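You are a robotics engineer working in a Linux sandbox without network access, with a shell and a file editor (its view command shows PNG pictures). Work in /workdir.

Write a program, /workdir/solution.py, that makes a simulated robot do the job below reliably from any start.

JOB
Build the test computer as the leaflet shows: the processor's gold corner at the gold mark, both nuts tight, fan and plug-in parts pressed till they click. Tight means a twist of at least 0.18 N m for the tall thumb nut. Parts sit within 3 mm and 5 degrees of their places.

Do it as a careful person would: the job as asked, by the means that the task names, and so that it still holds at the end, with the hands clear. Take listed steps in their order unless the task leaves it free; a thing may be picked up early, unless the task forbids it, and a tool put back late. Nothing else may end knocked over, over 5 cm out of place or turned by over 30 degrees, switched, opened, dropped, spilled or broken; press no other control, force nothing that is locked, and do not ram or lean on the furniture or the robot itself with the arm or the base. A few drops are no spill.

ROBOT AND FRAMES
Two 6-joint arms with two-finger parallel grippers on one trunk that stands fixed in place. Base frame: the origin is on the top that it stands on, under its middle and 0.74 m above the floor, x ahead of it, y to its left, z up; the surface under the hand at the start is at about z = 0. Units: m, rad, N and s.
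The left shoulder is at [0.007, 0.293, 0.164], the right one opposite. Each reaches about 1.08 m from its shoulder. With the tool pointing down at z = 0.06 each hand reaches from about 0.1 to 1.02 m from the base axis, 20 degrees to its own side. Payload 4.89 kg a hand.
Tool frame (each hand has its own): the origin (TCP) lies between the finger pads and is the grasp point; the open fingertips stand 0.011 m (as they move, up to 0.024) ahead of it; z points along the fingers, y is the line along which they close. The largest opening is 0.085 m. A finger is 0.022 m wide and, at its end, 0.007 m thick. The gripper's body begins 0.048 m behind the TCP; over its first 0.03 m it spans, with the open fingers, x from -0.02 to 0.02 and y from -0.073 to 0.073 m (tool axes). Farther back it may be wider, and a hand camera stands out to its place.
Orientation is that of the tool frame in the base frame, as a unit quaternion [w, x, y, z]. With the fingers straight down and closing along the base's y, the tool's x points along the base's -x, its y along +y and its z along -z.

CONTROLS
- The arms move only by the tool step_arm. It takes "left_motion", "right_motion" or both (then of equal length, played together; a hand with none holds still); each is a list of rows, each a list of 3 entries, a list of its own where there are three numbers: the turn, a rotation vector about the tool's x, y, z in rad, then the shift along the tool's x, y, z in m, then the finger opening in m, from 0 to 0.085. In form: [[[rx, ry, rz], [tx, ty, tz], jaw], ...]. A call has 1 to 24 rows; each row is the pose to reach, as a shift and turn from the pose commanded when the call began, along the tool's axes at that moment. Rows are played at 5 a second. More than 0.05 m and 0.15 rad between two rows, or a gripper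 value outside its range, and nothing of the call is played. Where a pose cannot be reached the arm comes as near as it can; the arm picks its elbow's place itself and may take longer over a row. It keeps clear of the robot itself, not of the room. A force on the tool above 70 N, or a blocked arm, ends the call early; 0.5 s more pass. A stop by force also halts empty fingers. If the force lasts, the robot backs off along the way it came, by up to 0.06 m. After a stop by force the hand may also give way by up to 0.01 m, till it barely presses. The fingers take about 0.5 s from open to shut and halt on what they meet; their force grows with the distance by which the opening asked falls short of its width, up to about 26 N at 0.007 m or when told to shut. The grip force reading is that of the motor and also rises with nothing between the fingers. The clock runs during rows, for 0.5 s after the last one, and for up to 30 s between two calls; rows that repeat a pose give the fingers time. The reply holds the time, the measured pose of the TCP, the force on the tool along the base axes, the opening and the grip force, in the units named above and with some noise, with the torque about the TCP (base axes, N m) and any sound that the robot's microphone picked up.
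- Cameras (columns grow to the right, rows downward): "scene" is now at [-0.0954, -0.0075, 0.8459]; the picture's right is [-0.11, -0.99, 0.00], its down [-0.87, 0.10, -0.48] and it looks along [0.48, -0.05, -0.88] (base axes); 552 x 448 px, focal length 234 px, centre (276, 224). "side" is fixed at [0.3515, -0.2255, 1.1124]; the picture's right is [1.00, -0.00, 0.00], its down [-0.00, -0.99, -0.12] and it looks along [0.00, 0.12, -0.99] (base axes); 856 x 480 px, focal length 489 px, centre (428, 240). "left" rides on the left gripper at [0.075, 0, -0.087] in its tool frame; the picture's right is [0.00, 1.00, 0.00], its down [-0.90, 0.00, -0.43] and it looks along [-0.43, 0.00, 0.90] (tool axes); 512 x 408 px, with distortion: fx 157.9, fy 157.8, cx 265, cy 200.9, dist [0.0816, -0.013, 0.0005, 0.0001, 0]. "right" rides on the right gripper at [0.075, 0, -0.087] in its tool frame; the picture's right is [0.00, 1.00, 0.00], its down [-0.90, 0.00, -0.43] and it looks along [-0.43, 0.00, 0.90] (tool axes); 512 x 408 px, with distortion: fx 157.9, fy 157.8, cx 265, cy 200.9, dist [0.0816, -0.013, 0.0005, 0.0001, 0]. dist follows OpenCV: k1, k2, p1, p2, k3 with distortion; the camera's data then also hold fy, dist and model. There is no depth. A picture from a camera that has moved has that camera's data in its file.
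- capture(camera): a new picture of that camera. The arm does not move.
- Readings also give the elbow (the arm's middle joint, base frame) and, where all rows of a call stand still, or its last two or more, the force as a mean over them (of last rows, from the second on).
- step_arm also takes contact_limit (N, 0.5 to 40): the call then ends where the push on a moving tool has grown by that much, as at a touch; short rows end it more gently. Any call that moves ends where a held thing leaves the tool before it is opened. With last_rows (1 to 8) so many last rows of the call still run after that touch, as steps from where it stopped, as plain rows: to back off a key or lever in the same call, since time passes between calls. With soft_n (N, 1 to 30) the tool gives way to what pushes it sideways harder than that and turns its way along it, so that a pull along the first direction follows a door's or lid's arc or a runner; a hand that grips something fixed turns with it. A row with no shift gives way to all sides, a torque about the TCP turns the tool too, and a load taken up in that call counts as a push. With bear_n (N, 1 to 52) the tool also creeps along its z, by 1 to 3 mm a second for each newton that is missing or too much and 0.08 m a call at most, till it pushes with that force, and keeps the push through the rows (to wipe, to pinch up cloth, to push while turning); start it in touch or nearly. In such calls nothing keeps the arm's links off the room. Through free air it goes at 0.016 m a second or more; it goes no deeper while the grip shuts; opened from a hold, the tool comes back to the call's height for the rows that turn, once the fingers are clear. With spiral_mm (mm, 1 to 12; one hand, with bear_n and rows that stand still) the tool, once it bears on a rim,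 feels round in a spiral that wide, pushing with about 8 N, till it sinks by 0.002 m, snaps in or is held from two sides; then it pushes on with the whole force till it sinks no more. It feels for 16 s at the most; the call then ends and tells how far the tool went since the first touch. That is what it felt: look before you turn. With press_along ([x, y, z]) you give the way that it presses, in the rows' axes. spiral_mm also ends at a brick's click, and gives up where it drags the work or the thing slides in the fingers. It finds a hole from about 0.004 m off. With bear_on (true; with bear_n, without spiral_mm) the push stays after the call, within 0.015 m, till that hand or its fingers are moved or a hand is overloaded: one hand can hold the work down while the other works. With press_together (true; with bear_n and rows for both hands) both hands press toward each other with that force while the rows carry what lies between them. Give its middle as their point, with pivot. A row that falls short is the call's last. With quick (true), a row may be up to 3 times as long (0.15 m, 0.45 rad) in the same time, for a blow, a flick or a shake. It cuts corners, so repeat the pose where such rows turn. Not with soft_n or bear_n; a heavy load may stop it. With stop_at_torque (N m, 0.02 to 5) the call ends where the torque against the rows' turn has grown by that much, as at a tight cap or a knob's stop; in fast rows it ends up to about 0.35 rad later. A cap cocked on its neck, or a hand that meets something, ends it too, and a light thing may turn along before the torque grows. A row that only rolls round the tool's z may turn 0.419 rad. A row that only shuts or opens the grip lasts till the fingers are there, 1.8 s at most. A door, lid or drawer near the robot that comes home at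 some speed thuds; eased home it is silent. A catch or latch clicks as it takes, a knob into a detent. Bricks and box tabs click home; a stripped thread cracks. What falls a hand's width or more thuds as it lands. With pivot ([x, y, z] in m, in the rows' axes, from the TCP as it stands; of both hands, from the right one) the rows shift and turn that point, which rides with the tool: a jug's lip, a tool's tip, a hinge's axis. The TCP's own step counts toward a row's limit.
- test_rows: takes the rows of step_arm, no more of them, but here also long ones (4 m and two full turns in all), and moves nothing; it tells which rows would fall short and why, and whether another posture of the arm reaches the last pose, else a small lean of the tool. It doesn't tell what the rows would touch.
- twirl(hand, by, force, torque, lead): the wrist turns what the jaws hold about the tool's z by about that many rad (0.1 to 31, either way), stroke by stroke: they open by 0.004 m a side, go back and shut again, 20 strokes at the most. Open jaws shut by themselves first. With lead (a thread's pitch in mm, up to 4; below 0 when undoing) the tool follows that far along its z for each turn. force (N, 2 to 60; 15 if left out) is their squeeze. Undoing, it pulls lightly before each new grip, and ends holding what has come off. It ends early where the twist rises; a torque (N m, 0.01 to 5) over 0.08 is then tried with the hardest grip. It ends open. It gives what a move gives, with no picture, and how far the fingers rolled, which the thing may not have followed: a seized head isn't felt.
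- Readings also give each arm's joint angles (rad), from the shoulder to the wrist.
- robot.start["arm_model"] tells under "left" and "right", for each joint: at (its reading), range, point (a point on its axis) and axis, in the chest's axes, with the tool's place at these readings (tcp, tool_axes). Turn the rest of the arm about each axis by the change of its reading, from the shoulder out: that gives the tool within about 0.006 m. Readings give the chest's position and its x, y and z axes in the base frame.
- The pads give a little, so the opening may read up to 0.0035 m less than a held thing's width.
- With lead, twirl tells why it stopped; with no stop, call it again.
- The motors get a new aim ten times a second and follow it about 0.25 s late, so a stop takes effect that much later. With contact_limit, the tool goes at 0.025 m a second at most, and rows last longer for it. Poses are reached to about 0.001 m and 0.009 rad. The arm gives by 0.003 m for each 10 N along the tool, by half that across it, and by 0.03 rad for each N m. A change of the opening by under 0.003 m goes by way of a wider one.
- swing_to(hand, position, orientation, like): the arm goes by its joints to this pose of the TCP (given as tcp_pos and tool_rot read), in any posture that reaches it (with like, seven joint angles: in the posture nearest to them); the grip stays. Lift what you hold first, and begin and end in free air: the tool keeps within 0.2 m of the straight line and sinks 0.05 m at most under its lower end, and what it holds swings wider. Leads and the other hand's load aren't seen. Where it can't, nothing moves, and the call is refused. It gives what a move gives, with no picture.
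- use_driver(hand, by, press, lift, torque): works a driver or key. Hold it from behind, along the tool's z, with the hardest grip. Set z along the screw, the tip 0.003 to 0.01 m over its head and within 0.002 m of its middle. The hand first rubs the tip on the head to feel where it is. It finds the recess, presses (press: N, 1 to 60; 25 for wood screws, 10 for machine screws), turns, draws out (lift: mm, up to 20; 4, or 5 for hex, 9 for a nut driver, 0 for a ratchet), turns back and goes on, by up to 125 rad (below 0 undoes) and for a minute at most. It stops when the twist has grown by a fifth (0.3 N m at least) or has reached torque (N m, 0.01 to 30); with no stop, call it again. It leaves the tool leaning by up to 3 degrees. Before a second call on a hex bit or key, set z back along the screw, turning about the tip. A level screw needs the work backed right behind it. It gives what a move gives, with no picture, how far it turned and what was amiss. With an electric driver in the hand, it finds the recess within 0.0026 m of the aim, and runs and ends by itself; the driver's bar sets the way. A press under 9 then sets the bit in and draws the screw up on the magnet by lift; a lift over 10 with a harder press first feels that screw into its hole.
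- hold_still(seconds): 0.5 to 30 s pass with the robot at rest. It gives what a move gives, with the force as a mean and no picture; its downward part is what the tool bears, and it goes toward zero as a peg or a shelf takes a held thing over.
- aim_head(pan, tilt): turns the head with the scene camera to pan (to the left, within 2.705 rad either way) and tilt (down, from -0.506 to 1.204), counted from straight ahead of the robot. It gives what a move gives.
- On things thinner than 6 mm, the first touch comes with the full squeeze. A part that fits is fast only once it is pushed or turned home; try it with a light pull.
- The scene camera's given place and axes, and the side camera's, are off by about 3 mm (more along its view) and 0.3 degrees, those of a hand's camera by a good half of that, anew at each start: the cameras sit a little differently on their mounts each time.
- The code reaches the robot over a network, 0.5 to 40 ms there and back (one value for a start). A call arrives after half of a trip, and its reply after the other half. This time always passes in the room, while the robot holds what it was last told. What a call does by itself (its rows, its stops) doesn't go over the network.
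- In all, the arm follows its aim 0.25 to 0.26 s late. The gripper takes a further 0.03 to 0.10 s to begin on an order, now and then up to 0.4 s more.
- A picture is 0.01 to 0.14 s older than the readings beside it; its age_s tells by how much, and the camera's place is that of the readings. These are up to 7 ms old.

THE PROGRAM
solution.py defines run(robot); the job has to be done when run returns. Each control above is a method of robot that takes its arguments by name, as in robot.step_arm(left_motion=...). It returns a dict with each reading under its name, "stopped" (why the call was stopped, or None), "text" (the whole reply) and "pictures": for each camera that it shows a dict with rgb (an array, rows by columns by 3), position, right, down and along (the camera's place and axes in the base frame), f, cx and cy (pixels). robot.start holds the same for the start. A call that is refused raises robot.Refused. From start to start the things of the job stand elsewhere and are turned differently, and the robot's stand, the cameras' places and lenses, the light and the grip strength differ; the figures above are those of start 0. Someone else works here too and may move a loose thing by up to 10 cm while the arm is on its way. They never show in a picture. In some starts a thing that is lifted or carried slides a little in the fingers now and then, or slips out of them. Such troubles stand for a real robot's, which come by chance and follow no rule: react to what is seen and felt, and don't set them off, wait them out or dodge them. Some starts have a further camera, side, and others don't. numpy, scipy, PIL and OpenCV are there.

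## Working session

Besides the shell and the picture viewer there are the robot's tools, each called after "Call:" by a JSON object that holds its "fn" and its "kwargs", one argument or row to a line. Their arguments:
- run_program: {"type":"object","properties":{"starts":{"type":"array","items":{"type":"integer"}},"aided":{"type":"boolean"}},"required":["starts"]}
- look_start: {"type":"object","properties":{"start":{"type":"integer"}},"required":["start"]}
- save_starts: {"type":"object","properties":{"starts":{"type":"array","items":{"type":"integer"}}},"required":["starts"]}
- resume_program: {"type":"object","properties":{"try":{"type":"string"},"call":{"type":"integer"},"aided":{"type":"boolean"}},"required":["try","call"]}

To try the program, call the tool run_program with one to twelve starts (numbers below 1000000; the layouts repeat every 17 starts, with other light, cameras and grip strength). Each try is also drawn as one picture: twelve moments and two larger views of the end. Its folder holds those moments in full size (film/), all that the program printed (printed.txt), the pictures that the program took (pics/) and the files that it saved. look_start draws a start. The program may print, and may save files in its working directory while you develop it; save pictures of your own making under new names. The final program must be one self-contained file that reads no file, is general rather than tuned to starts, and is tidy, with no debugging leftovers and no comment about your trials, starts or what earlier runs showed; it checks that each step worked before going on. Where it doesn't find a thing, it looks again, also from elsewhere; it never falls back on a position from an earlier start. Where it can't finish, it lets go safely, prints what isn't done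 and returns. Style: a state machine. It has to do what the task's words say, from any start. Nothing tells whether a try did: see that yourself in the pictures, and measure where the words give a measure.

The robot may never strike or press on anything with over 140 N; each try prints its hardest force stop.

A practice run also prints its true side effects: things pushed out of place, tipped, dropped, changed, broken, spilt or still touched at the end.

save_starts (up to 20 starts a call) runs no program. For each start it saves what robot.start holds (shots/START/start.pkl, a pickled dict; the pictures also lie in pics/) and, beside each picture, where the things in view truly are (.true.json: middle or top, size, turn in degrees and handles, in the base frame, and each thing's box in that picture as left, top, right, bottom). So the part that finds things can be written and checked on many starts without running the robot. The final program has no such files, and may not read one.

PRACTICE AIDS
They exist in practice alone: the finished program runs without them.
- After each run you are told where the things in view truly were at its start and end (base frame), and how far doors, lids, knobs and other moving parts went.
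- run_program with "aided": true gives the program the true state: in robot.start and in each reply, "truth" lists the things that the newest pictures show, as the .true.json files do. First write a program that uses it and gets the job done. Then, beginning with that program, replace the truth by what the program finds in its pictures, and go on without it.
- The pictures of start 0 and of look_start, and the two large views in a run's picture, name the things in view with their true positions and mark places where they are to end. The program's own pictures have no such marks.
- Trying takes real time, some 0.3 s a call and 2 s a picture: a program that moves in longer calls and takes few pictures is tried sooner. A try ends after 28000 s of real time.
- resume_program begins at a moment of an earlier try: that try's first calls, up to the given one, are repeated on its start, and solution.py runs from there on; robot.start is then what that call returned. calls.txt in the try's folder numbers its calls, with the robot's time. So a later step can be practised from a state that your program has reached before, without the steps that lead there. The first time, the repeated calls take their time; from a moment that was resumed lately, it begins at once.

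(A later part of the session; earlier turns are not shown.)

View /workdir/v/a.png

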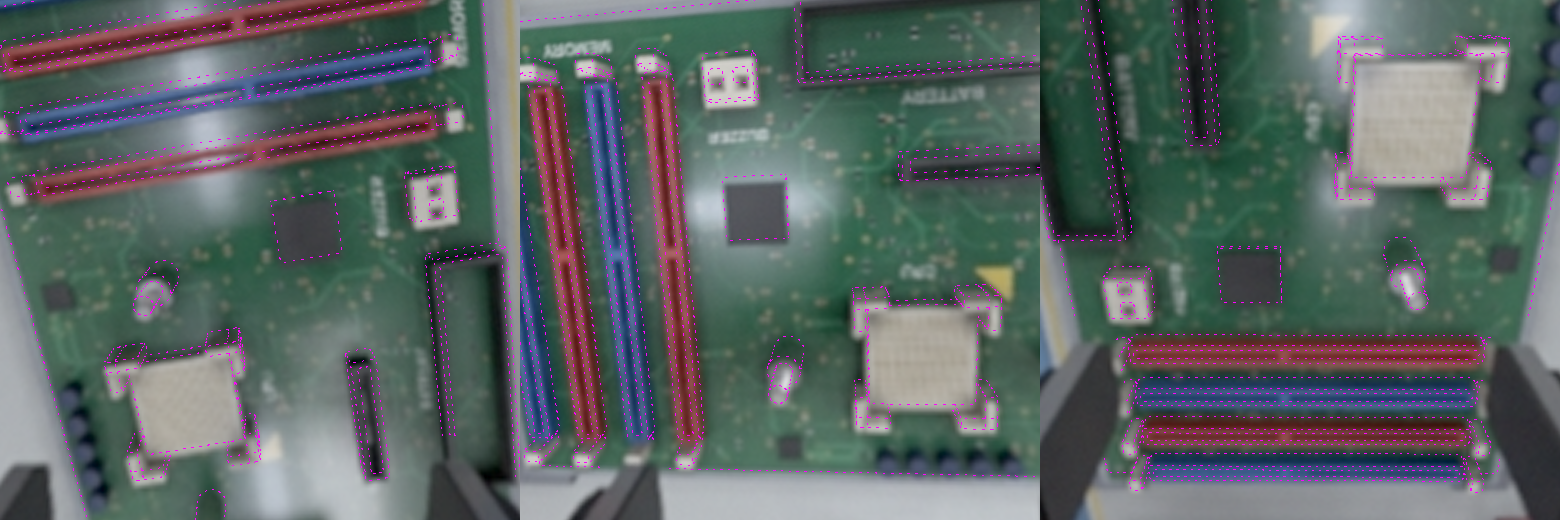

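```bash
cd /workdir && wc -l src/*.py *.py && cat src/a_geometry.py src/b_shape.py
```

```text
   178 src/a_geometry.py
   178 src/b_shape.py
   195 src/c_view.py
   126 src/d_models.py
   112 src/e_parts.py
   129 src/f_find.py
   178 src/g_hand.py
   223 src/h_plan.py
    73 src/i_cell.py
    50 ba.py
    34 base0.py
     9 dev.py
    72 devfn.py
    27 fake.py
    17 m1.py
    40 m2.py
    32 m3.py
    15 m4.py
    16 m5.py
    19 m6.py
     8 m7.py
    21 q1.py
    10 q10.py
    10 q2.py
    10 q3.py
    28 q4.py
    11 q5.py
    12 q6.py
    36 q7.py
     9 q8.py
    11 q9.py
  1327 solution.py
    16 t2.py
    16 t_find.py
    13 t_plan.py
    71 tools.py
    22 xp1.py
   106 xp2.py
    32 xp_common.py
    32 xp_log.py
    21 xp_truth.py
  3545 total
import functools
import itertools

import cv2
import numpy as np
from scipy import ndimage
from scipy.spatial.transform import Rotation

# ----------------------------------------------------------------------------
# Poses and solids
# ----------------------------------------------------------------------------

X, Y, Z = np.eye(3)
SAME = np.eye(4)


def frame(rot=None, at=(0, 0, 0)):
    pose = np.eye(4)
    if rot is not None:
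        pose[:3, :3] = rot
    pose[:3, 3] = at
    return pose


def shift(x, y, z):
    return frame(None, (x, y, z))


def turn(axis, degrees):
    return frame(cv2.Rodrigues(np.radians(degrees) * np.asarray(axis, float))[0])


def twist(six):
    """The pose for a shift (mm) and a rotation vector (degrees)."""
    return frame(cv2.Rodrigues(np.radians(six[3:6]))[0], six[:3])


def untwist(pose):
    return np.r_[pose[:3, 3], Rotation.from_matrix(pose[:3, :3]).as_rotvec(degrees=True)]


def inverse(pose):
    return frame(pose[:3, :3].T, -pose[:3, :3].T @ pose[:3, 3])


def carry(pose, points):
    return np.asarray(points, float) @ pose[:3, :3].T + pose[:3, 3]


def raised(pose, height):
    return shift(0, 0, height) @ pose


def nudged(pose, six):
    """The pose shifted, and turned about its own origin, along the base axes."""
    step = twist(np.asarray(six, float))
    return frame(step[:3, :3] @ pose[:3, :3], pose[:3, 3] + step[:3, 3])


def difference(pose, other):
    """The six numbers by which other must be nudged to become pose."""
    return untwist(frame(pose[:3, :3] @ other[:3, :3].T, pose[:3, 3] - other[:3, 3]))


def apart(pose, other):
    """Distance (mm) and angle (degrees) between two poses."""
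    six = difference(pose, other)
    return norm(six[:3]), norm(six[3:])


def norm(vectors):
    return np.linalg.norm(vectors, axis=-1)


def unit(vectors):
    vectors = np.asarray(vectors, float)
    return vectors / np.maximum(norm(vectors), 1e-9)[..., None]


def axes_from(z_axis, y_hint):
    x_axis = unit(np.cross(y_hint, z_axis))
    return np.column_stack([x_axis, np.cross(unit(z_axis), x_axis), unit(z_axis)])


def spread(low, high, step):
    """Evenly spaced cell middles from low to high."""
    count = max(1, int(round((high - low) / step)))
    return low + (np.arange(count) + 0.5) * (high - low) / count


class Boxes:
    """Oriented boxes, for clearance and line-of-sight tests."""

    def __init__(self, poses=(), halves=()):
        self.poses = np.asarray(poses, float).reshape(-1, 4, 4)
        self.halves = np.asarray(halves, float).reshape(-1, 3)

    def __add__(self, other):
        return Boxes(np.concatenate([self.poses, other.poses]), np.concatenate([self.halves, other.halves]))

    def __len__(self):
        return len(self.halves)

    def __getitem__(self, which):
        return Boxes(self.poses[which], self.halves[which])

    def at(self, pose):
        return Boxes(pose @ self.poses, self.halves)

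    def grown(self, margin):
        return Boxes(self.poses, self.halves + margin)

    def bounds(self):
        reach = np.einsum("nij,nj->ni", abs(self.poses[:, :3, :3]), self.halves)
        return self.poses[:, :3, 3] - reach, self.poses[:, :3, 3] + reach

    def near(self, point, radius):
        return self[self.distances(np.array([point], float))[0] < radius]

    def local(self, points):
        return np.einsum("pni,nij->pnj", points[:, None] - self.poses[:, :3, 3], self.poses[:, :3, :3], optimize=True)

    def distances(self, points):
        """Signed distance of each point to each box."""
        outside = abs(self.local(points)) - self.halves
        return norm(np.maximum(outside, 0)) + np.minimum(outside.max(-1), 0)

    def crossed(self, points, eye):
        """For each point and box: does the box cut the line from the point to the eye?"""
        start = self.local(points)
        way = self.local(np.array([eye], float)) - start
        way[abs(way) < 1e-9] = 1e-9
        first, second = (-self.halves - start) / way, (self.halves - start) / way
        enter, leave = np.minimum(first, second).max(-1), np.maximum(first, second).min(-1)
        return (enter < leave) & (leave > 0) & (enter < 1)

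    def corners(self):
        signs = np.array(list(itertools.product((-1, 1), repeat=3)))
        return (signs * self.halves[:, None]) @ self.poses[:, :3, :3].transpose(0, 2, 1) + self.poses[:, None, :3, 3]

    def gap(self, other, far=30.0):
        """A lower bound of the clearance between two sets of boxes; negative where they overlap."""
        (low, high), (other_low, other_high) = self.bounds(), other.bounds()
        rough = np.maximum(low[:, None] - other_high, other_low - high[:, None]).max(-1, initial=-1e9)
        mine, theirs = np.nonzero(rough < far)
        if not len(mine):
            return far
        one, two = self.poses[mine, :3, :3].transpose(0, 2, 1), other.poses[theirs, :3, :3].transpose(0, 2, 1)
        skew = np.cross(one[:, :, None], two[:, None]).reshape(-1, 9, 3)
        axes = np.concatenate([one, two, np.where(norm(skew)[..., None] > 1e-3, unit(skew), Z)], 1)
        between = self.poses[mine, :3, 3] - other.poses[theirs, :3, 3]
        gaps = (abs(axes @ between[..., None]) - abs(axes @ one.transpose(0, 2, 1)) @ self.halves[mine, :, None]
                - abs(axes @ two.transpose(0, 2, 1)) @ other.halves[theirs, :, None])
        return min(far, np.maximum(gaps.max((1, 2)), rough[mine, theirs]).min())


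def block(xs, ys, zs):
    """One box between the given limits."""
    limits = np.array([xs, ys, zs], float)
    return Boxes(frame(None, limits.mean(1)), abs(limits[:, 1] - limits[:, 0]) / 2)


def beam(start, end, half_x, half_y, extra=0.0, y_hint=None):
    """One box from start to end, longer by extra at both ends."""
    start, end = np.asarray(start, float), np.asarray(end, float)
    if y_hint is None:
        y_hint = np.eye(3)[np.argmin(abs(end - start))]
    return Boxes(frame(axes_from(end - start, y_hint), (start + end) / 2), (half_x, half_y, norm(end - start) / 2 + extra))


def rod(start, end, radius):
    """Boxes that fill a cylinder."""
    one = beam(start, end, radius * 0.97, radius * 0.42)
    return Boxes([one.poses[0] @ turn(Z, angle) for angle in (0, 45, 90, 135)], [one.halves[0]] * 4)


def total(many):
    return sum(many, Boxes())


# Colours as the logarithms of red and blue over green, with the grey of the kitting board as neutral.
HUES = [(-0.5, -0.32), (0.62, -0.02), (-0.27, 0.44), (-0.56, 0.33), (0.47, -0.45), (0.13, -0.5), (0.33, 0.08), (-0.28, 0.22), (0, 0)]
GREEN, RED, BLUE, CYAN, COPPER, GOLD, PINK, TABLE, GREY, DARK, METAL = range(11)
DIRECTIONS = np.array([(np.sqrt(1 - z * z) * np.cos(2.4 * k), np.sqrt(1 - z * z) * np.sin(2.4 * k), z)
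                       for k, z in enumerate(spread(-1, 1, 0.0125))], np.float32)


class Shape:
    """The model of a thing: solids, with points along their edges and on their coloured faces."""

    def __init__(self, step=2.0, face_step=2.5):
        self.step, self.face_step = step, face_step
        self.boxes = Boxes()
        self.edges = np.zeros((0, 16))  # point, tangent, two face normals, round side?, solid, weight, exact?
        self.faces = np.zeros((0, 9))   # point, normal, area, colour, solid

    def _edge(self, start, end, one, two, weight, rounded=False, exact=True):
        start, end = np.asarray(start, float), np.asarray(end, float)
        if weight:
            length = norm(end - start)
            points = start + spread(0, 1, self.step / length)[:, None] * (end - start)
            rest = np.r_[unit(end - start), one, two, rounded, len(self.boxes) - 1, weight * length / len(points), exact]
            self.edges = np.vstack([self.edges, np.c_[points, np.tile(rest, (len(points), 1))]])

    def _face(self, points, normals, area, colour):
        if colour is not None:
            rest = np.tile([area / len(points), colour, len(self.boxes) - 1], (len(points), 1))
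            self.faces = np.vstack([self.faces, np.c_[points, np.broadcast_to(normals, points.shape), rest]])

    def box(self, xs, ys, zs, colour=None, weight=1.0):
        self.boxes += block(xs, ys, zs)
        middle, half = self.boxes.poses[-1, :3, 3], self.boxes.halves[-1]
        for k in range(3):
            along, one, two = np.eye(3)[[k, k - 1, k - 2]]
            for a, b in itertools.product((-1, 1), repeat=2):
                base = middle + half * (a * one + b * two)
                self._edge(base - half * along, base + half * along, a * one, b * two, weight)
            grid = np.array([a * one + b * two for a in spread(-half[k - 1], half[k - 1], self.face_step)
                             for b in spread(-half[k - 2], half[k - 2], self.face_step)])
            for side in (-1, 1):
                self._face(middle + side * half * along + grid, side * along, 4 * half[k - 1] * half[k - 2], colour)
        return self

    def cylinder(self, x, y, radius, zs, colour=None, weight=1.0):
        self.boxes += block((x - 0.9 * radius, x + 0.9 * radius), (y - 0.9 * radius, y + 0.9 * radius), zs)
        angles = spread(0, 2 * np.pi, 2 * np.pi / (32 if radius > 4 else 16))
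        outward = np.c_[np.cos(angles), np.sin(angles), 0 * angles]
        for one, two in zip(outward, np.roll(outward, 1, 0)):
            foot = (x, y, 0) + radius * unit(one + two)
            self._edge(foot + zs[0] * Z, foot + zs[1] * Z, one, two, weight, rounded=True)
        angles = spread(0, 2 * np.pi, min(self.face_step / radius, 1.0))
        outward = np.c_[np.cos(angles), np.sin(angles), 0 * angles]
        heights = spread(*zs, self.face_step)
        self._face(np.vstack([(x, y, z) + radius * outward for z in heights]), np.tile(outward, (len(heights), 1)),
                   2 * np.pi * radius * (zs[1] - zs[0]), colour)
        count = max(1, int(np.pi * (radius / self.face_step) ** 2))
        angles, radii = 2.4 * np.arange(count), radius * np.sqrt((np.arange(count) + 0.3) / (count + 0.5))
        for z, side in zip(zs, (-1, 1)):
            self.ring(x, y, z, radius, side, weight, rim=True)
            self._face(np.c_[x + radii * np.cos(angles), y + radii * np.sin(angles), np.full(count, z)],
                       side * Z, np.pi * radius ** 2, colour)
        return self

    def ring(self, x, y, z, radius, side=1, weight=1.0, rim=False):
        """A circle on a face that looks along side * z."""
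        for angle in spread(0, 2 * np.pi, min(self.step / radius, 0.6)):
            outward = np.array([np.cos(angle), np.sin(angle), 0])
            point, half = (x, y, z) + radius * outward, np.cross(Z, outward) * min(self.step, 0.6 * radius) / 2
            self._edge(point - half, point + half, side * Z, outward if rim else side * Z, weight)
        return self

    def paint(self, xs, ys, zs, colour, weight=1.0):
        """Give the faces within these limits another colour."""
        inside = block(xs, ys, zs).distances(self.faces[:, :3])[:, 0] <= 0
        self.faces[inside, 6] *= weight
        self.faces[inside, 7] = colour
        return self

    def hatch(self, xs, ys, z):
        """Close lines along y on a face that looks up: they tell what the thing is, but not exactly where."""
        for k, x in enumerate(spread(*xs, 0.4)):
            y = np.interp(0.618 * k % 1, (0, 1), ys)
            self._edge((x, y - 1, z), (x, y + 1, z), Z, Z, 1.2, exact=False)
        return self

    def outline(self, xs, ys, z):
        """A rectangle drawn on a face that looks up."""
        corners = [(xs[0], ys[0], z), (xs[1], ys[0], z), (xs[1], ys[1], z), (xs[0], ys[1], z)]
        for start, end in zip(corners, corners[1:] + corners[:1]):
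            self._edge(start, end, Z, Z, 1.0)
        return self

    def _unhidden(self, points, solids, eye):
        crossed = self.boxes.crossed(points + 0.05 * unit(eye - points), eye)
        return ~(crossed & (np.arange(len(self.boxes)) != solids[:, None])).any(1)

    def edges_from(self, eye):
        """The edge points that can be seen from eye (in the shape's frame)."""
        sight = unit(eye - self.edges[:, :3])
        one, two = (sight * self.edges[:, 6:9]).sum(1), (sight * self.edges[:, 9:12]).sum(1)
        edges = self.edges[np.where(self.edges[:, 12] > 0, one * two < 0, np.maximum(one, two) > 0.03)]
        return edges[self._unhidden(edges[:, :3], edges[:, 13], eye)]

    def faces_from(self, eye):
        """The face points that can be seen from eye, with the area that they show."""
        facing = (unit(eye - self.faces[:, :3]) * self.faces[:, 3:6]).sum(1)
        faces = self.faces[facing > 0.05]
        faces[:, 6] *= facing[facing > 0.05]
        return faces[self._unhidden(faces[:, :3], faces[:, 8], eye)]

    def size(self):
        low, high = self.boxes.bounds()
        return high.max(0) - low.min(0)

    def middle(self):
        return self.boxes.bounds()[0].min(0) + self.size / 2

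    def colour(self):
        return np.bincount(self.faces[:, 7].astype(int), self.faces[:, 6]).argmax()

    @functools.lru_cache(maxsize=None)
    def sketch(self, direction, count):
        """As seen from one of the directions: so many points on edges, beside those along the edges, on faces and
        round the outline; the colours of the face points; the length of the edges and the area of the faces."""
        sight = DIRECTIONS[direction]
        eye = self.middle + sight * (170 + max(self.size) / 2)
        edges, faces = self.edges_from(eye), self.faces_from(eye)
        outside = np.concatenate([edges[:, :3] + side * unit(np.cross(edges[:, 3:6], sight)) for side in (-5, 5)])
        outside = outside[~self.boxes.grown(2.5).crossed(2 * outside - eye, eye).any(1)]
        sums = [np.cumsum(edges[:, 14] * norm(np.cross(edges[:, 3:6], sight))), np.cumsum(faces[:, 6]), np.arange(len(outside))]
        edges, faces, outside = (points[np.searchsorted(upto, spread(0, 1, 1 / count) * upto[-1])]
                                 for points, upto in zip((edges, faces, outside), sums))
        points = np.r_[edges[:, :3], edges[:, :3] + edges[:, 3:6], faces[:, :3], outside[::2]].T.astype(np.float32)
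        return points, faces[:, 7].astype(np.int32), sums[0][-1], sums[1][-1]


# ----------------------------------------------------------------------------
# The hand
# ----------------------------------------------------------------------------

WIDE = 85.0
DOWN = turn(Y, 180)
MOUNT = shift(75, 0, -87) @ turn(Y, -25.52) @ turn(Z, 90)
PALM = (block((-12, 12), (-22, 22), (-70, -48)) + block((-19, 19), (-40, 40), (-100, -66))
        + rod((0, 0, -150), (0, 0, -97), 39) + block((-59, -33), (-18, 18), (-119, -83)))
CAMERA_BODY = (block((-21, 21), (-16, 16), (-26, 3)).at(MOUNT) + beam((30, 0, -135), (80, 0, -105), 7, 8, y_hint=Y))


def tip_depth(opening):
    """How far the fingertips stand ahead of the TCP."""
    return np.sqrt(57.5 ** 2 - (37 - (WIDE - opening) / 2) ** 2) - 33


def fingers(opening):
    """The pads and their backs."""
    tip, half = tip_depth(opening), opening / 2
    one = block((-11, 11), (half, half + 7.5), (tip - 38, tip)) + block((-8, 8), (half + 7, half + 13), (tip - 40, tip - 7))
    return one + one.at(turn(Z, 180))


def knuckles(opening):
    tip, half = tip_depth(opening), opening / 2
    swing = np.arcsin(37 / 57.5) - np.arcsin((37 - (WIDE - opening) / 2) / 57.5)
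    elbow = np.array([0, 30.6 + 31.8 * np.cos(swing - 0.13), -83.5 + 31.8 * np.sin(swing - 0.13)])
    inner, outer = np.array([0, half + 7.7, tip - 44.5]), np.array([0, half + 25.7, tip - 51])
    one = (beam((0, 13.2, -77.5), inner, 6, 17.5, -3, X) + beam(elbow, outer, 6, 13.5, 5, X)
           + beam(inner, outer, 7.5, 10, 6, X) + beam((0, 30.6, -83.5), elbow, 7, 13.5, 6, X))
    return one + one.at(turn(Z, 180))


@functools.lru_cache(maxsize=200)
def hand_boxes(opening):
    return fingers(opening) + knuckles(opening) + PALM + CAMERA_BODY
```

```bash
cd /workdir && cat src/c_view.py src/d_models.py
```

```text
# ----------------------------------------------------------------------------
# Pictures
# ----------------------------------------------------------------------------

class View:
    """A picture together with the place it was taken from."""

    def __init__(self, picture, hand, tool, arms):
        self.rgb = picture["rgb"].astype(np.float32)
        self.focal = np.array([picture["f"], picture["fy"]])
        self.centre = np.array([picture["cx"], picture["cy"]])
        self.dist = np.asarray(picture["dist"], float)
        self.hand, self.tool = hand, tool
        # The fingers may stand behind a thing as well as before it; the rest of the robot just hides what it covers.
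        self.fingers = fingers(hand.opening).grown(1.0).at(tool) + hand_boxes(round(hand.other.opening)).at(hand.other.tool)
        inner = np.pad(np.ones(np.subtract(self.rgb.shape[:2], 6), np.uint8), 3)
        self.free = self.masked(inner, (knuckles(hand.opening) + PALM[:6]).grown(1.0).at(tool) + arms)

    @property
    def pose(self):
        return self.tool @ self.hand.mount

    def masked(self, image, boxes):
        image = image.copy()
        cube = np.array([p for p in itertools.product(np.linspace(-1, 1, 7), repeat=3) if max(map(abs, p)) == 1])
        for pose, half in zip(boxes.poses, boxes.halves):
            local = carry(inverse(self.pose) @ pose, cube * half)
            local = local[norm(local[:, :2]) < 2.3 * local[:, 2]]
            if len(local) > 2:
                cv2.fillConvexPoly(image, cv2.convexHull(self.pixels(local).round().astype(np.int32)), 0)
        return image

    @property
    def eye(self):
        return self.pose[:3, 3]

    def pixels(self, local):
        """Pixels of points given in the camera's frame."""
        flat = local[..., :2] / np.maximum(local[..., 2:], 1e-3)
        x, y = flat[..., 0], flat[..., 1]
        k1, k2, p1, p2, _ = self.dist
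        square = np.minimum(x * x + y * y, 4.5)
        scale = 1 + square * (k1 + k2 * square)
        bent = np.stack([x * scale + p2 * square, y * scale + p1 * square], -1)
        bent += 2 * flat * np.clip(p2 * x + p1 * y, -0.01, 0.01)[..., None]
        return np.clip(bent * self.focal + self.centre, -5000, 5000)

    def cells(self, local):
        """Like pixels, but quick and rough: whole columns and rows, for coordinates that run along the second axis."""
        scale = 1 / np.maximum(local[:, 2], 1)
        x, y = local[:, 0] * scale, local[:, 1] * scale
        square = np.minimum(x * x + y * y, 4.5)
        scale = (1 + square * (float(self.dist[0]) + float(self.dist[1]) * square)) * float(self.focal.mean())
        x, y = x * scale + float(self.centre[0] + 0.5), y * scale + float(self.centre[1] + 0.5)
        height, width = self.free.shape
        return x + 1j * y, np.clip(y, 0, height - 1).astype(np.int32) * width + np.clip(x, 0, width - 1).astype(np.int32)

    def project(self, points):
        return self.pixels(carry(inverse(self.pose), points))

    def rays(self, pixels):
        matrix = np.array([[self.focal[0], 0, self.centre[0]], [0, self.focal[1], self.centre[1]], [0, 0, 1]])
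        flat = cv2.undistortPointsIter(np.asarray(pixels, float).reshape(-1, 1, 2), matrix, self.dist, None, None,
                                       (cv2.TERM_CRITERIA_COUNT, 25, 0)).reshape(-1, 2)
        return np.c_[flat, np.ones(len(flat))] @ self.pose[:3, :3].T

    def sample(self, image, pixels, how=cv2.INTER_LINEAR):
        flat = pixels.reshape(-1, 2).astype(np.float32)
        padded = np.vstack([flat, np.zeros((1024 - len(flat) % 1024, 2), np.float32)]).reshape(-1, 1024, 2)
        values = cv2.remap(image, padded, None, how)
        return values.reshape((-1,) + image.shape[2:])[:len(flat)].reshape(pixels.shape[:-1] + image.shape[2:])

    def sees(self, points, screens=None):
        """Which points lie in the picture with nothing known in front of them."""
        seen = self.sample(self.free, self.project(points), cv2.INTER_NEAREST) > 0
        screens = self.fingers if screens is None else self.fingers + screens
        if len(screens) and seen.any():
            front = points[seen] + 0.5 * unit(self.eye - points[seen])
            seen[seen] = ~screens.crossed(front, self.eye).any(1)
        return seen

    def grey(self):
        """The colour of the pale things in a wide view."""
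        pixels = self.rgb[self.free > 0]
        return np.median(pixels[pixels.min(1) > np.percentile(pixels.min(1), 75)], 0)

    def colours(self):
        """For each pixel, how well it has each of the colours."""
        rgb = cv2.GaussianBlur(self.rgb, (0, 0), 0.7) / self.hand.white.astype(np.float32) + 0.05
        red, blue = np.log(rgb[..., 0] / rgb[..., 1]), np.log(rgb[..., 2] / rgb[..., 1])
        squares = np.dstack([(red - one) ** 2 + (blue - two) ** 2 for one, two in HUES])
        shares = np.exp((squares.min(-1, keepdims=True) - squares) / 0.02)
        shares /= shares.sum(-1, keepdims=True)
        dark = np.clip((0.6 - rgb.max(-1)) / 0.2, 0, 1) * np.clip(1.6 - np.hypot(red, blue) / 0.22, 0, 1)
        shares *= 1 - dark[..., None]
        return (np.dstack([shares, dark, shares[..., GREY] + dark]) * self.clear[..., None]).astype(np.float16)

    def clear(self):
        """Where no part of the robot is in the picture."""
        return self.masked(self.free, self.fingers)

    @functools.lru_cache(maxsize=64)
    def grain(self, blur):
        """The way that edges run near each pixel, as a complex number with the doubled angle."""
        across, down = (cv2.Sobel(self.rgb, cv2.CV_32F, *order) / 8 for order in ((1, 0), (0, 1)))
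        field = ((down - 1j * across) ** 2).sum(-1)
        strength = np.sqrt(abs(field)) / (cv2.blur(self.rgb.mean(-1), (3, 3)) + 40)
        ridge = np.maximum(strength - 0.8 * cv2.GaussianBlur(strength, (0, 0), 2.0), 0)
        field *= self.clear * ridge / np.hypot(cv2.dilate(ridge, np.ones((5, 5))), 0.03) / (abs(field) + 1e-6)
        field = np.hypot(1, blur / 0.7) * ndimage.gaussian_filter(field, blur)
        return (field / np.maximum(abs(field), 1)).astype(np.complex64)

    def edge_offsets(self, pixels, normals, lengths, reach):
        """Along each normal: how far off the likeliest edge lies (pixels), and how clear it is (0 to 1)."""
        steps = np.arange(-np.ceil(reach) - 2, np.ceil(reach) + 2.1, 0.5)
        line = pixels[:, None] + steps[:, None] * normals[:, None]
        sideways = normals[:, None, ::-1] * (0.8, -0.8)
        profile = sum(self.sample(self.rgb, line + k * sideways, cv2.INTER_CUBIC) for k in (-1, 0, 1)) / 3
        slope = norm(profile[:, 2:] - profile[:, :-2])
        before, middle, after = slope[:, :-2], slope[:, 1:-1], slope[:, 2:]
        contrast = middle / (profile[:, 2:-2].mean(-1) + 40)
        clarity = np.where((middle >= before) & (middle > after), contrast ** 2 / (contrast ** 2 + 0.1 ** 2), 0)
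        places = steps[2:-2] + 0.25 * (after - before) / np.maximum(2 * middle - before - after, 1e-6)
        rows, expected = np.arange(len(pixels)), np.zeros(len(pixels))
        if reach > 2 and len(pixels):
            # All points vote on a common shift, lest they settle on a neighbouring edge.
            shifts = np.array([way for way in itertools.product(steps, steps) if np.hypot(*way) <= reach])
            columns = np.rint(2 * (normals @ shifts.T - steps[2])).astype(int)
            votes = lengths @ ndimage.gaussian_filter1d(clarity, 1.2, axis=1)[rows[:, None], columns]
            expected = normals @ shifts[np.argmax(votes * (1 - 0.15 * (norm(shifts) / reach) ** 2))]
        best = np.argmax(clarity * np.exp(-0.5 * np.clip((places - expected[:, None]) / min(reach, 1 + 0.2 * reach), -9, 9) ** 2), 1)
        return np.clip(places[rows, best], -reach - 1, reach + 1), clarity[rows, best]


def match_edges(view, shape, pose, reach, screens=None):
    """Pair the visible edge points of a shape with edges in the picture."""
    edges = shape.edges_from(carry(inverse(pose), view.eye))
    edges = edges[view.sees(carry(pose, edges[:, :3]), screens) & (edges[:, 15] > 0)]
    pixels = view.project(carry(pose, edges[:, :3]))
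    along = view.project(carry(pose, edges[:, :3] + edges[:, 3:6])) - pixels
    normals = unit(along)[:, ::-1] * (1, -1)
    lengths = edges[:, 14] * norm(along)
    offsets, clarity = view.edge_offsets(pixels, normals, lengths, reach)
    return edges[:, :3], pixels + offsets[:, None] * normals, normals, lengths, clarity, offsets


def adjust(sightings, local_pose, start, slack, reaches, screens=None, extra=None):
    """Find the numbers for which the shapes' edges lie on the pictures' edges.

    sightings: pairs of a view and a shape; local_pose(numbers, view, shape): the shape in the camera's frame;
    slack: how far each number is expected to lie from zero; extra(numbers): further residuals.
    Returns the numbers, the share of the edges that agree, and the numbers' standard deviations.
    """
    numbers, slack = np.array(start, float), np.asarray(slack, float)
    for reach in reaches:
        matches = [(view, shape, match_edges(view, shape, view.pose @ local_pose(numbers, view, shape), reach, screens))
                   for view, shape in sightings]
        length, clarity = (np.concatenate([match[k] for _, _, match in matches]) for k in (3, 4))

        def misfit(values):
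            return np.concatenate([((view.pixels(carry(local_pose(values, view, shape), points)) - found) * normals).sum(1)
                                   for view, shape, (points, found, normals, *_) in matches])

        def prior(values):
            return np.r_[values / slack, extra(values) if extra else []]

        steps = numbers + 0.02 * np.eye(len(numbers))
        errors, priors = misfit(numbers), prior(numbers)
        slopes = np.array([misfit(step) - errors for step in steps]).T / 0.02
        prior_slopes = np.array([prior(step) - priors for step in steps]).T / 0.02
        change = np.zeros(len(numbers))
        for width in (reach, 0.5 * reach, 0.35 * reach, 0.35 * reach):
            weights = length * clarity / (1 + ((errors + slopes @ change) / width) ** 2) ** 2
            normal = slopes.T @ (slopes * weights[:, None]) + prior_slopes.T @ prior_slopes
            change = -np.linalg.solve(normal, slopes.T @ (errors * weights) + prior_slopes.T @ priors)
        numbers += change
    agreement = (length * clarity * np.exp(-0.5 * ((errors + slopes @ change) / 0.7) ** 2)).sum() / (length.sum() + 1e-6)
    return numbers, agreement, np.sqrt(np.diag(np.linalg.inv(normal)))


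def fit(shape, pose, views, slack, reaches, screens=None, pivot=None):
    """The pose near the given one at which a shape's edges match the views, and how well they agree.

    The slack is along the axes of the pivot; by default those are the base's axes at the shape's middle.
    """
    pivot = frame(None, carry(pose, shape.edges[:, :3].mean(0))) if pivot is None else pivot
    rest = inverse(pivot) @ pose
    seen_from = {view: inverse(view.pose) @ pivot for view in views}
    numbers, agreement, _ = adjust([(view, shape) for view in views], lambda six, view, _: seen_from[view] @ twist(six) @ rest,
                                   np.zeros(6), slack, reaches, screens)
    return pivot @ twist(numbers) @ rest, agreement


# ----------------------------------------------------------------------------
# The kit. Fixed things are given in the frame of the mainboard: its middle on the table, with the base's axes.
# ----------------------------------------------------------------------------

CORNERS = list(itertools.product((-1, 1), repeat=2))
MEMORY_ROWS = (-58, -78, -98, -118)
STUDS = ((35, 75), (35, -19))


def around(middle, size):
    return middle - size / 2, middle + size / 2


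def socket(shape, x, y, outer, mouth, top, colour):
    shape.box(around(x, outer[0]), around(y, outer[1]), (20, top), colour)
    shape.outline(around(x, mouth[0]), around(y, mouth[1]), top)


def mainboard_shape():
    shape = Shape(step=3.0, face_step=10.0).box((-85, 85), (-125, 125), (18, 20), GREEN, weight=0.3)
    for row, colour in zip(MEMORY_ROWS, (RED, BLUE, RED, BLUE)):
        socket(shape, 2, row, (132, 8.15), (128.6, 3.8), 27, colour)
        for end in (-67.8, 71.8):
            shape.box(around(end, 4.4), around(row, 5.9), (20, 33.7))
    socket(shape, -30, 45, (9, 48), (4.5, 43), 30, DARK)
    socket(shape, -71, 35, (25, 92), (21.4, 88.4), 29, None)
    socket(shape, 26.7, 115.8, (77.4, 19.4), (72, 14.1), 46, DARK)
    shape.box(around(-61, 14), around(-33, 16), (20, 29))
    for y in (-29, -37):
        shape.outline(around(-61, 4.7), around(y, 4.7), 29)
    shape.box(around(35, 36.6), around(28, 36.6), (20, 26), GREY)
    for i, j in CORNERS:
        shape.box(sorted((35 + 19.5 * i, 35 + 23.25 * i)), sorted((28 + 11.75 * j, 28 + 23.25 * j)), (20, 33.7), weight=0.5)
        shape.box(sorted((35 + 11.75 * i, 35 + 23.25 * i)), sorted((28 + 19.5 * j, 28 + 23.25 * j)), (20, 33.7), weight=0.5)
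    for x, y in STUDS:
        shape.cylinder(x, y, 5.5, (20, 39)).cylinder(x, y, 2.9, (39, 55.5))
    shape.box(around(-18, 22), around(-28, 22), (20, 21.6), DARK)
    shape.box(around(-55, 14), around(105, 14), (20, 21.6), DARK)
    return shape


def kit_shape():
    """The kitting board with its holders."""
    shape = Shape(step=4.0, face_step=20.0).box(around(45, 300), around(0, 760), (0, 8), GREY, weight=0.5)
    shape.box((-90, 90), (-130, 130), (8, 18), weight=0)
    for i, j in CORNERS:
        shape.box(sorted((91 * i, 97 * i)), sorted((105 * j, 137 * j)), (8, 22), weight=0)
        shape.box(sorted((65 * i, 97 * i)), sorted((131 * j, 137 * j)), (8, 22), weight=0)
    holders = [(10, 225, 39.5, 39.5, 17.6), (10, 340, 31.6, 31.6, 17.5), (-65, 330, 15.7, 23.6, 19), (120, 325, 84, 26.6, 28),
               (105, -215, 17, 96.5, 30), (140, -320, 24, 59, 12.3)] + [(-15, -190 - 40 * k, 145.5, 18, 22) for k in range(4)]
    for x, y, length, width, top in holders:
        shape.box(around(x, length), around(y, width), (8, top))
    for y in (190, 260):
        shape.box(around(-65, 26), around(y, 26), (8, 18), weight=0)
    for y in (190, 250):
        shape.cylinder(85, y, 2.8, (8, 26.6))
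    return shape


LEAN = turn(Y, 27)


def leaflet_shape():
    """The leaflet, which leans back on a strut; the origin is the middle of its foot."""
    shape = Shape(step=6.0, face_step=25.0).box((0, 2), around(0, 420), (0, 297), GREY)
    return shape


BENCH = (block((-378, 462), (-600, 600), (-50, 0)) + block((464, 600), (-900, 1500), (0, 1500))
         + block((-900, 600), (-750, -615), (0, 1500)) + block((-200, 462), (640, 1500), (0, 280)))
MAST = (rod((0, 0, 0), (0, 0, 60), 55) + block((-90, 78), (-28, 28), (60, 105)) + beam((-70, 0, 100), (-95, 0, 800), 25, 25))


def processor_shape():
    shape = Shape(1.5, 1.5).box(around(0, 37.5), around(0, 37.5), (0, 1.6), GREEN)
    return shape.box(around(0, 30.5), around(0, 30.5), (1.6, 4.8), GREY).paint((-15, -9), (9, 15), (4, 5), GOLD, 8)


def copper_shape():
    return Shape().box(around(0, 37.4), around(0, 37.4), (0, 8), COPPER)


def cooler_shape():
    shape = Shape(2.0, 5.0).box(around(0, 50), around(0, 50), (0, 30.2), METAL, weight=0.7).hatch((-22, 22), (-22, 22), 30.2)
    for side in (-1, 1):
        shape.box(around(0, 21.7), sorted((25 * side, 56.8 * side)), (0, 5), METAL)
        shape.ring(0, 47 * side, 5, 3.8, weight=3).ring(0, 47 * side, 0, 3.8, -1, weight=3)
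    for i, j in CORNERS:
        shape.cylinder(20 * i, 20 * j, 1.5, (30, 37.3), weight=1.5)
    return shape


def nut_shape():
    shape = Shape(1.5, 1.5).cylinder(0, 0, 12.4, (27.6, 38), GREY).cylinder(0, 0, 5.8, (0, 27.6), GREY)
    return shape.ring(0, 0, 38, 3.5, weight=2).paint((-2, 2), (-2, 2), (37, 39), DARK, 8)


def fan_shape():
    shape = Shape().box(around(0, 49.8), around(0, 49.8), (0, 15), DARK).ring(0, 0, 15, 23, weight=0.3)
    return shape.ring(0, 0, 15, 8.05).paint((-6, 6), (-6, 6), (14.9, 16), GREY, 3)


def memory_shape(colour):
    shape = Shape(3.0, 4.0).box(around(0, 126), around(0, 5.8), (5.5, 33.2), colour)
    shape.box(around(0, 133.4), around(0, 1.3), (5, 32), weight=0.5)
    return shape.box(around(0, 126), around(0, 1.3), (0, 5), GOLD, weight=0.5)


def card_shape():
    shape = Shape().box(around(0, 1.6), around(0, 80), (8, 53), GREEN).box(around(0, 1.6), around(0, 40), (0, 8), GOLD)
    return shape.box((-2.4, 2.4), (-18.5, 6.5), (31.8, 51.9), DARK).box((-13, -0.8), (20, 40), (34, 50), GREY)


def buzzer_shape():
    shape = Shape(1.2, 2.0).cylinder(0, 0, 8.2, (7.6, 22.4), DARK)
    return shape.cylinder(0, 3.9, 0.9, (0, 7.6)).cylinder(0, -3.9, 0.9, (0, 7.6))


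def battery_shape():
    return Shape(2.5, 4.0).box(around(0, 17.2), around(0, 83.7), (0.8, 20), CYAN)


def disk_shape():
    return Shape(3.0, 6.0).box(around(0, 69), around(0, 11.8), (0.5, 99.3), GREY)
```

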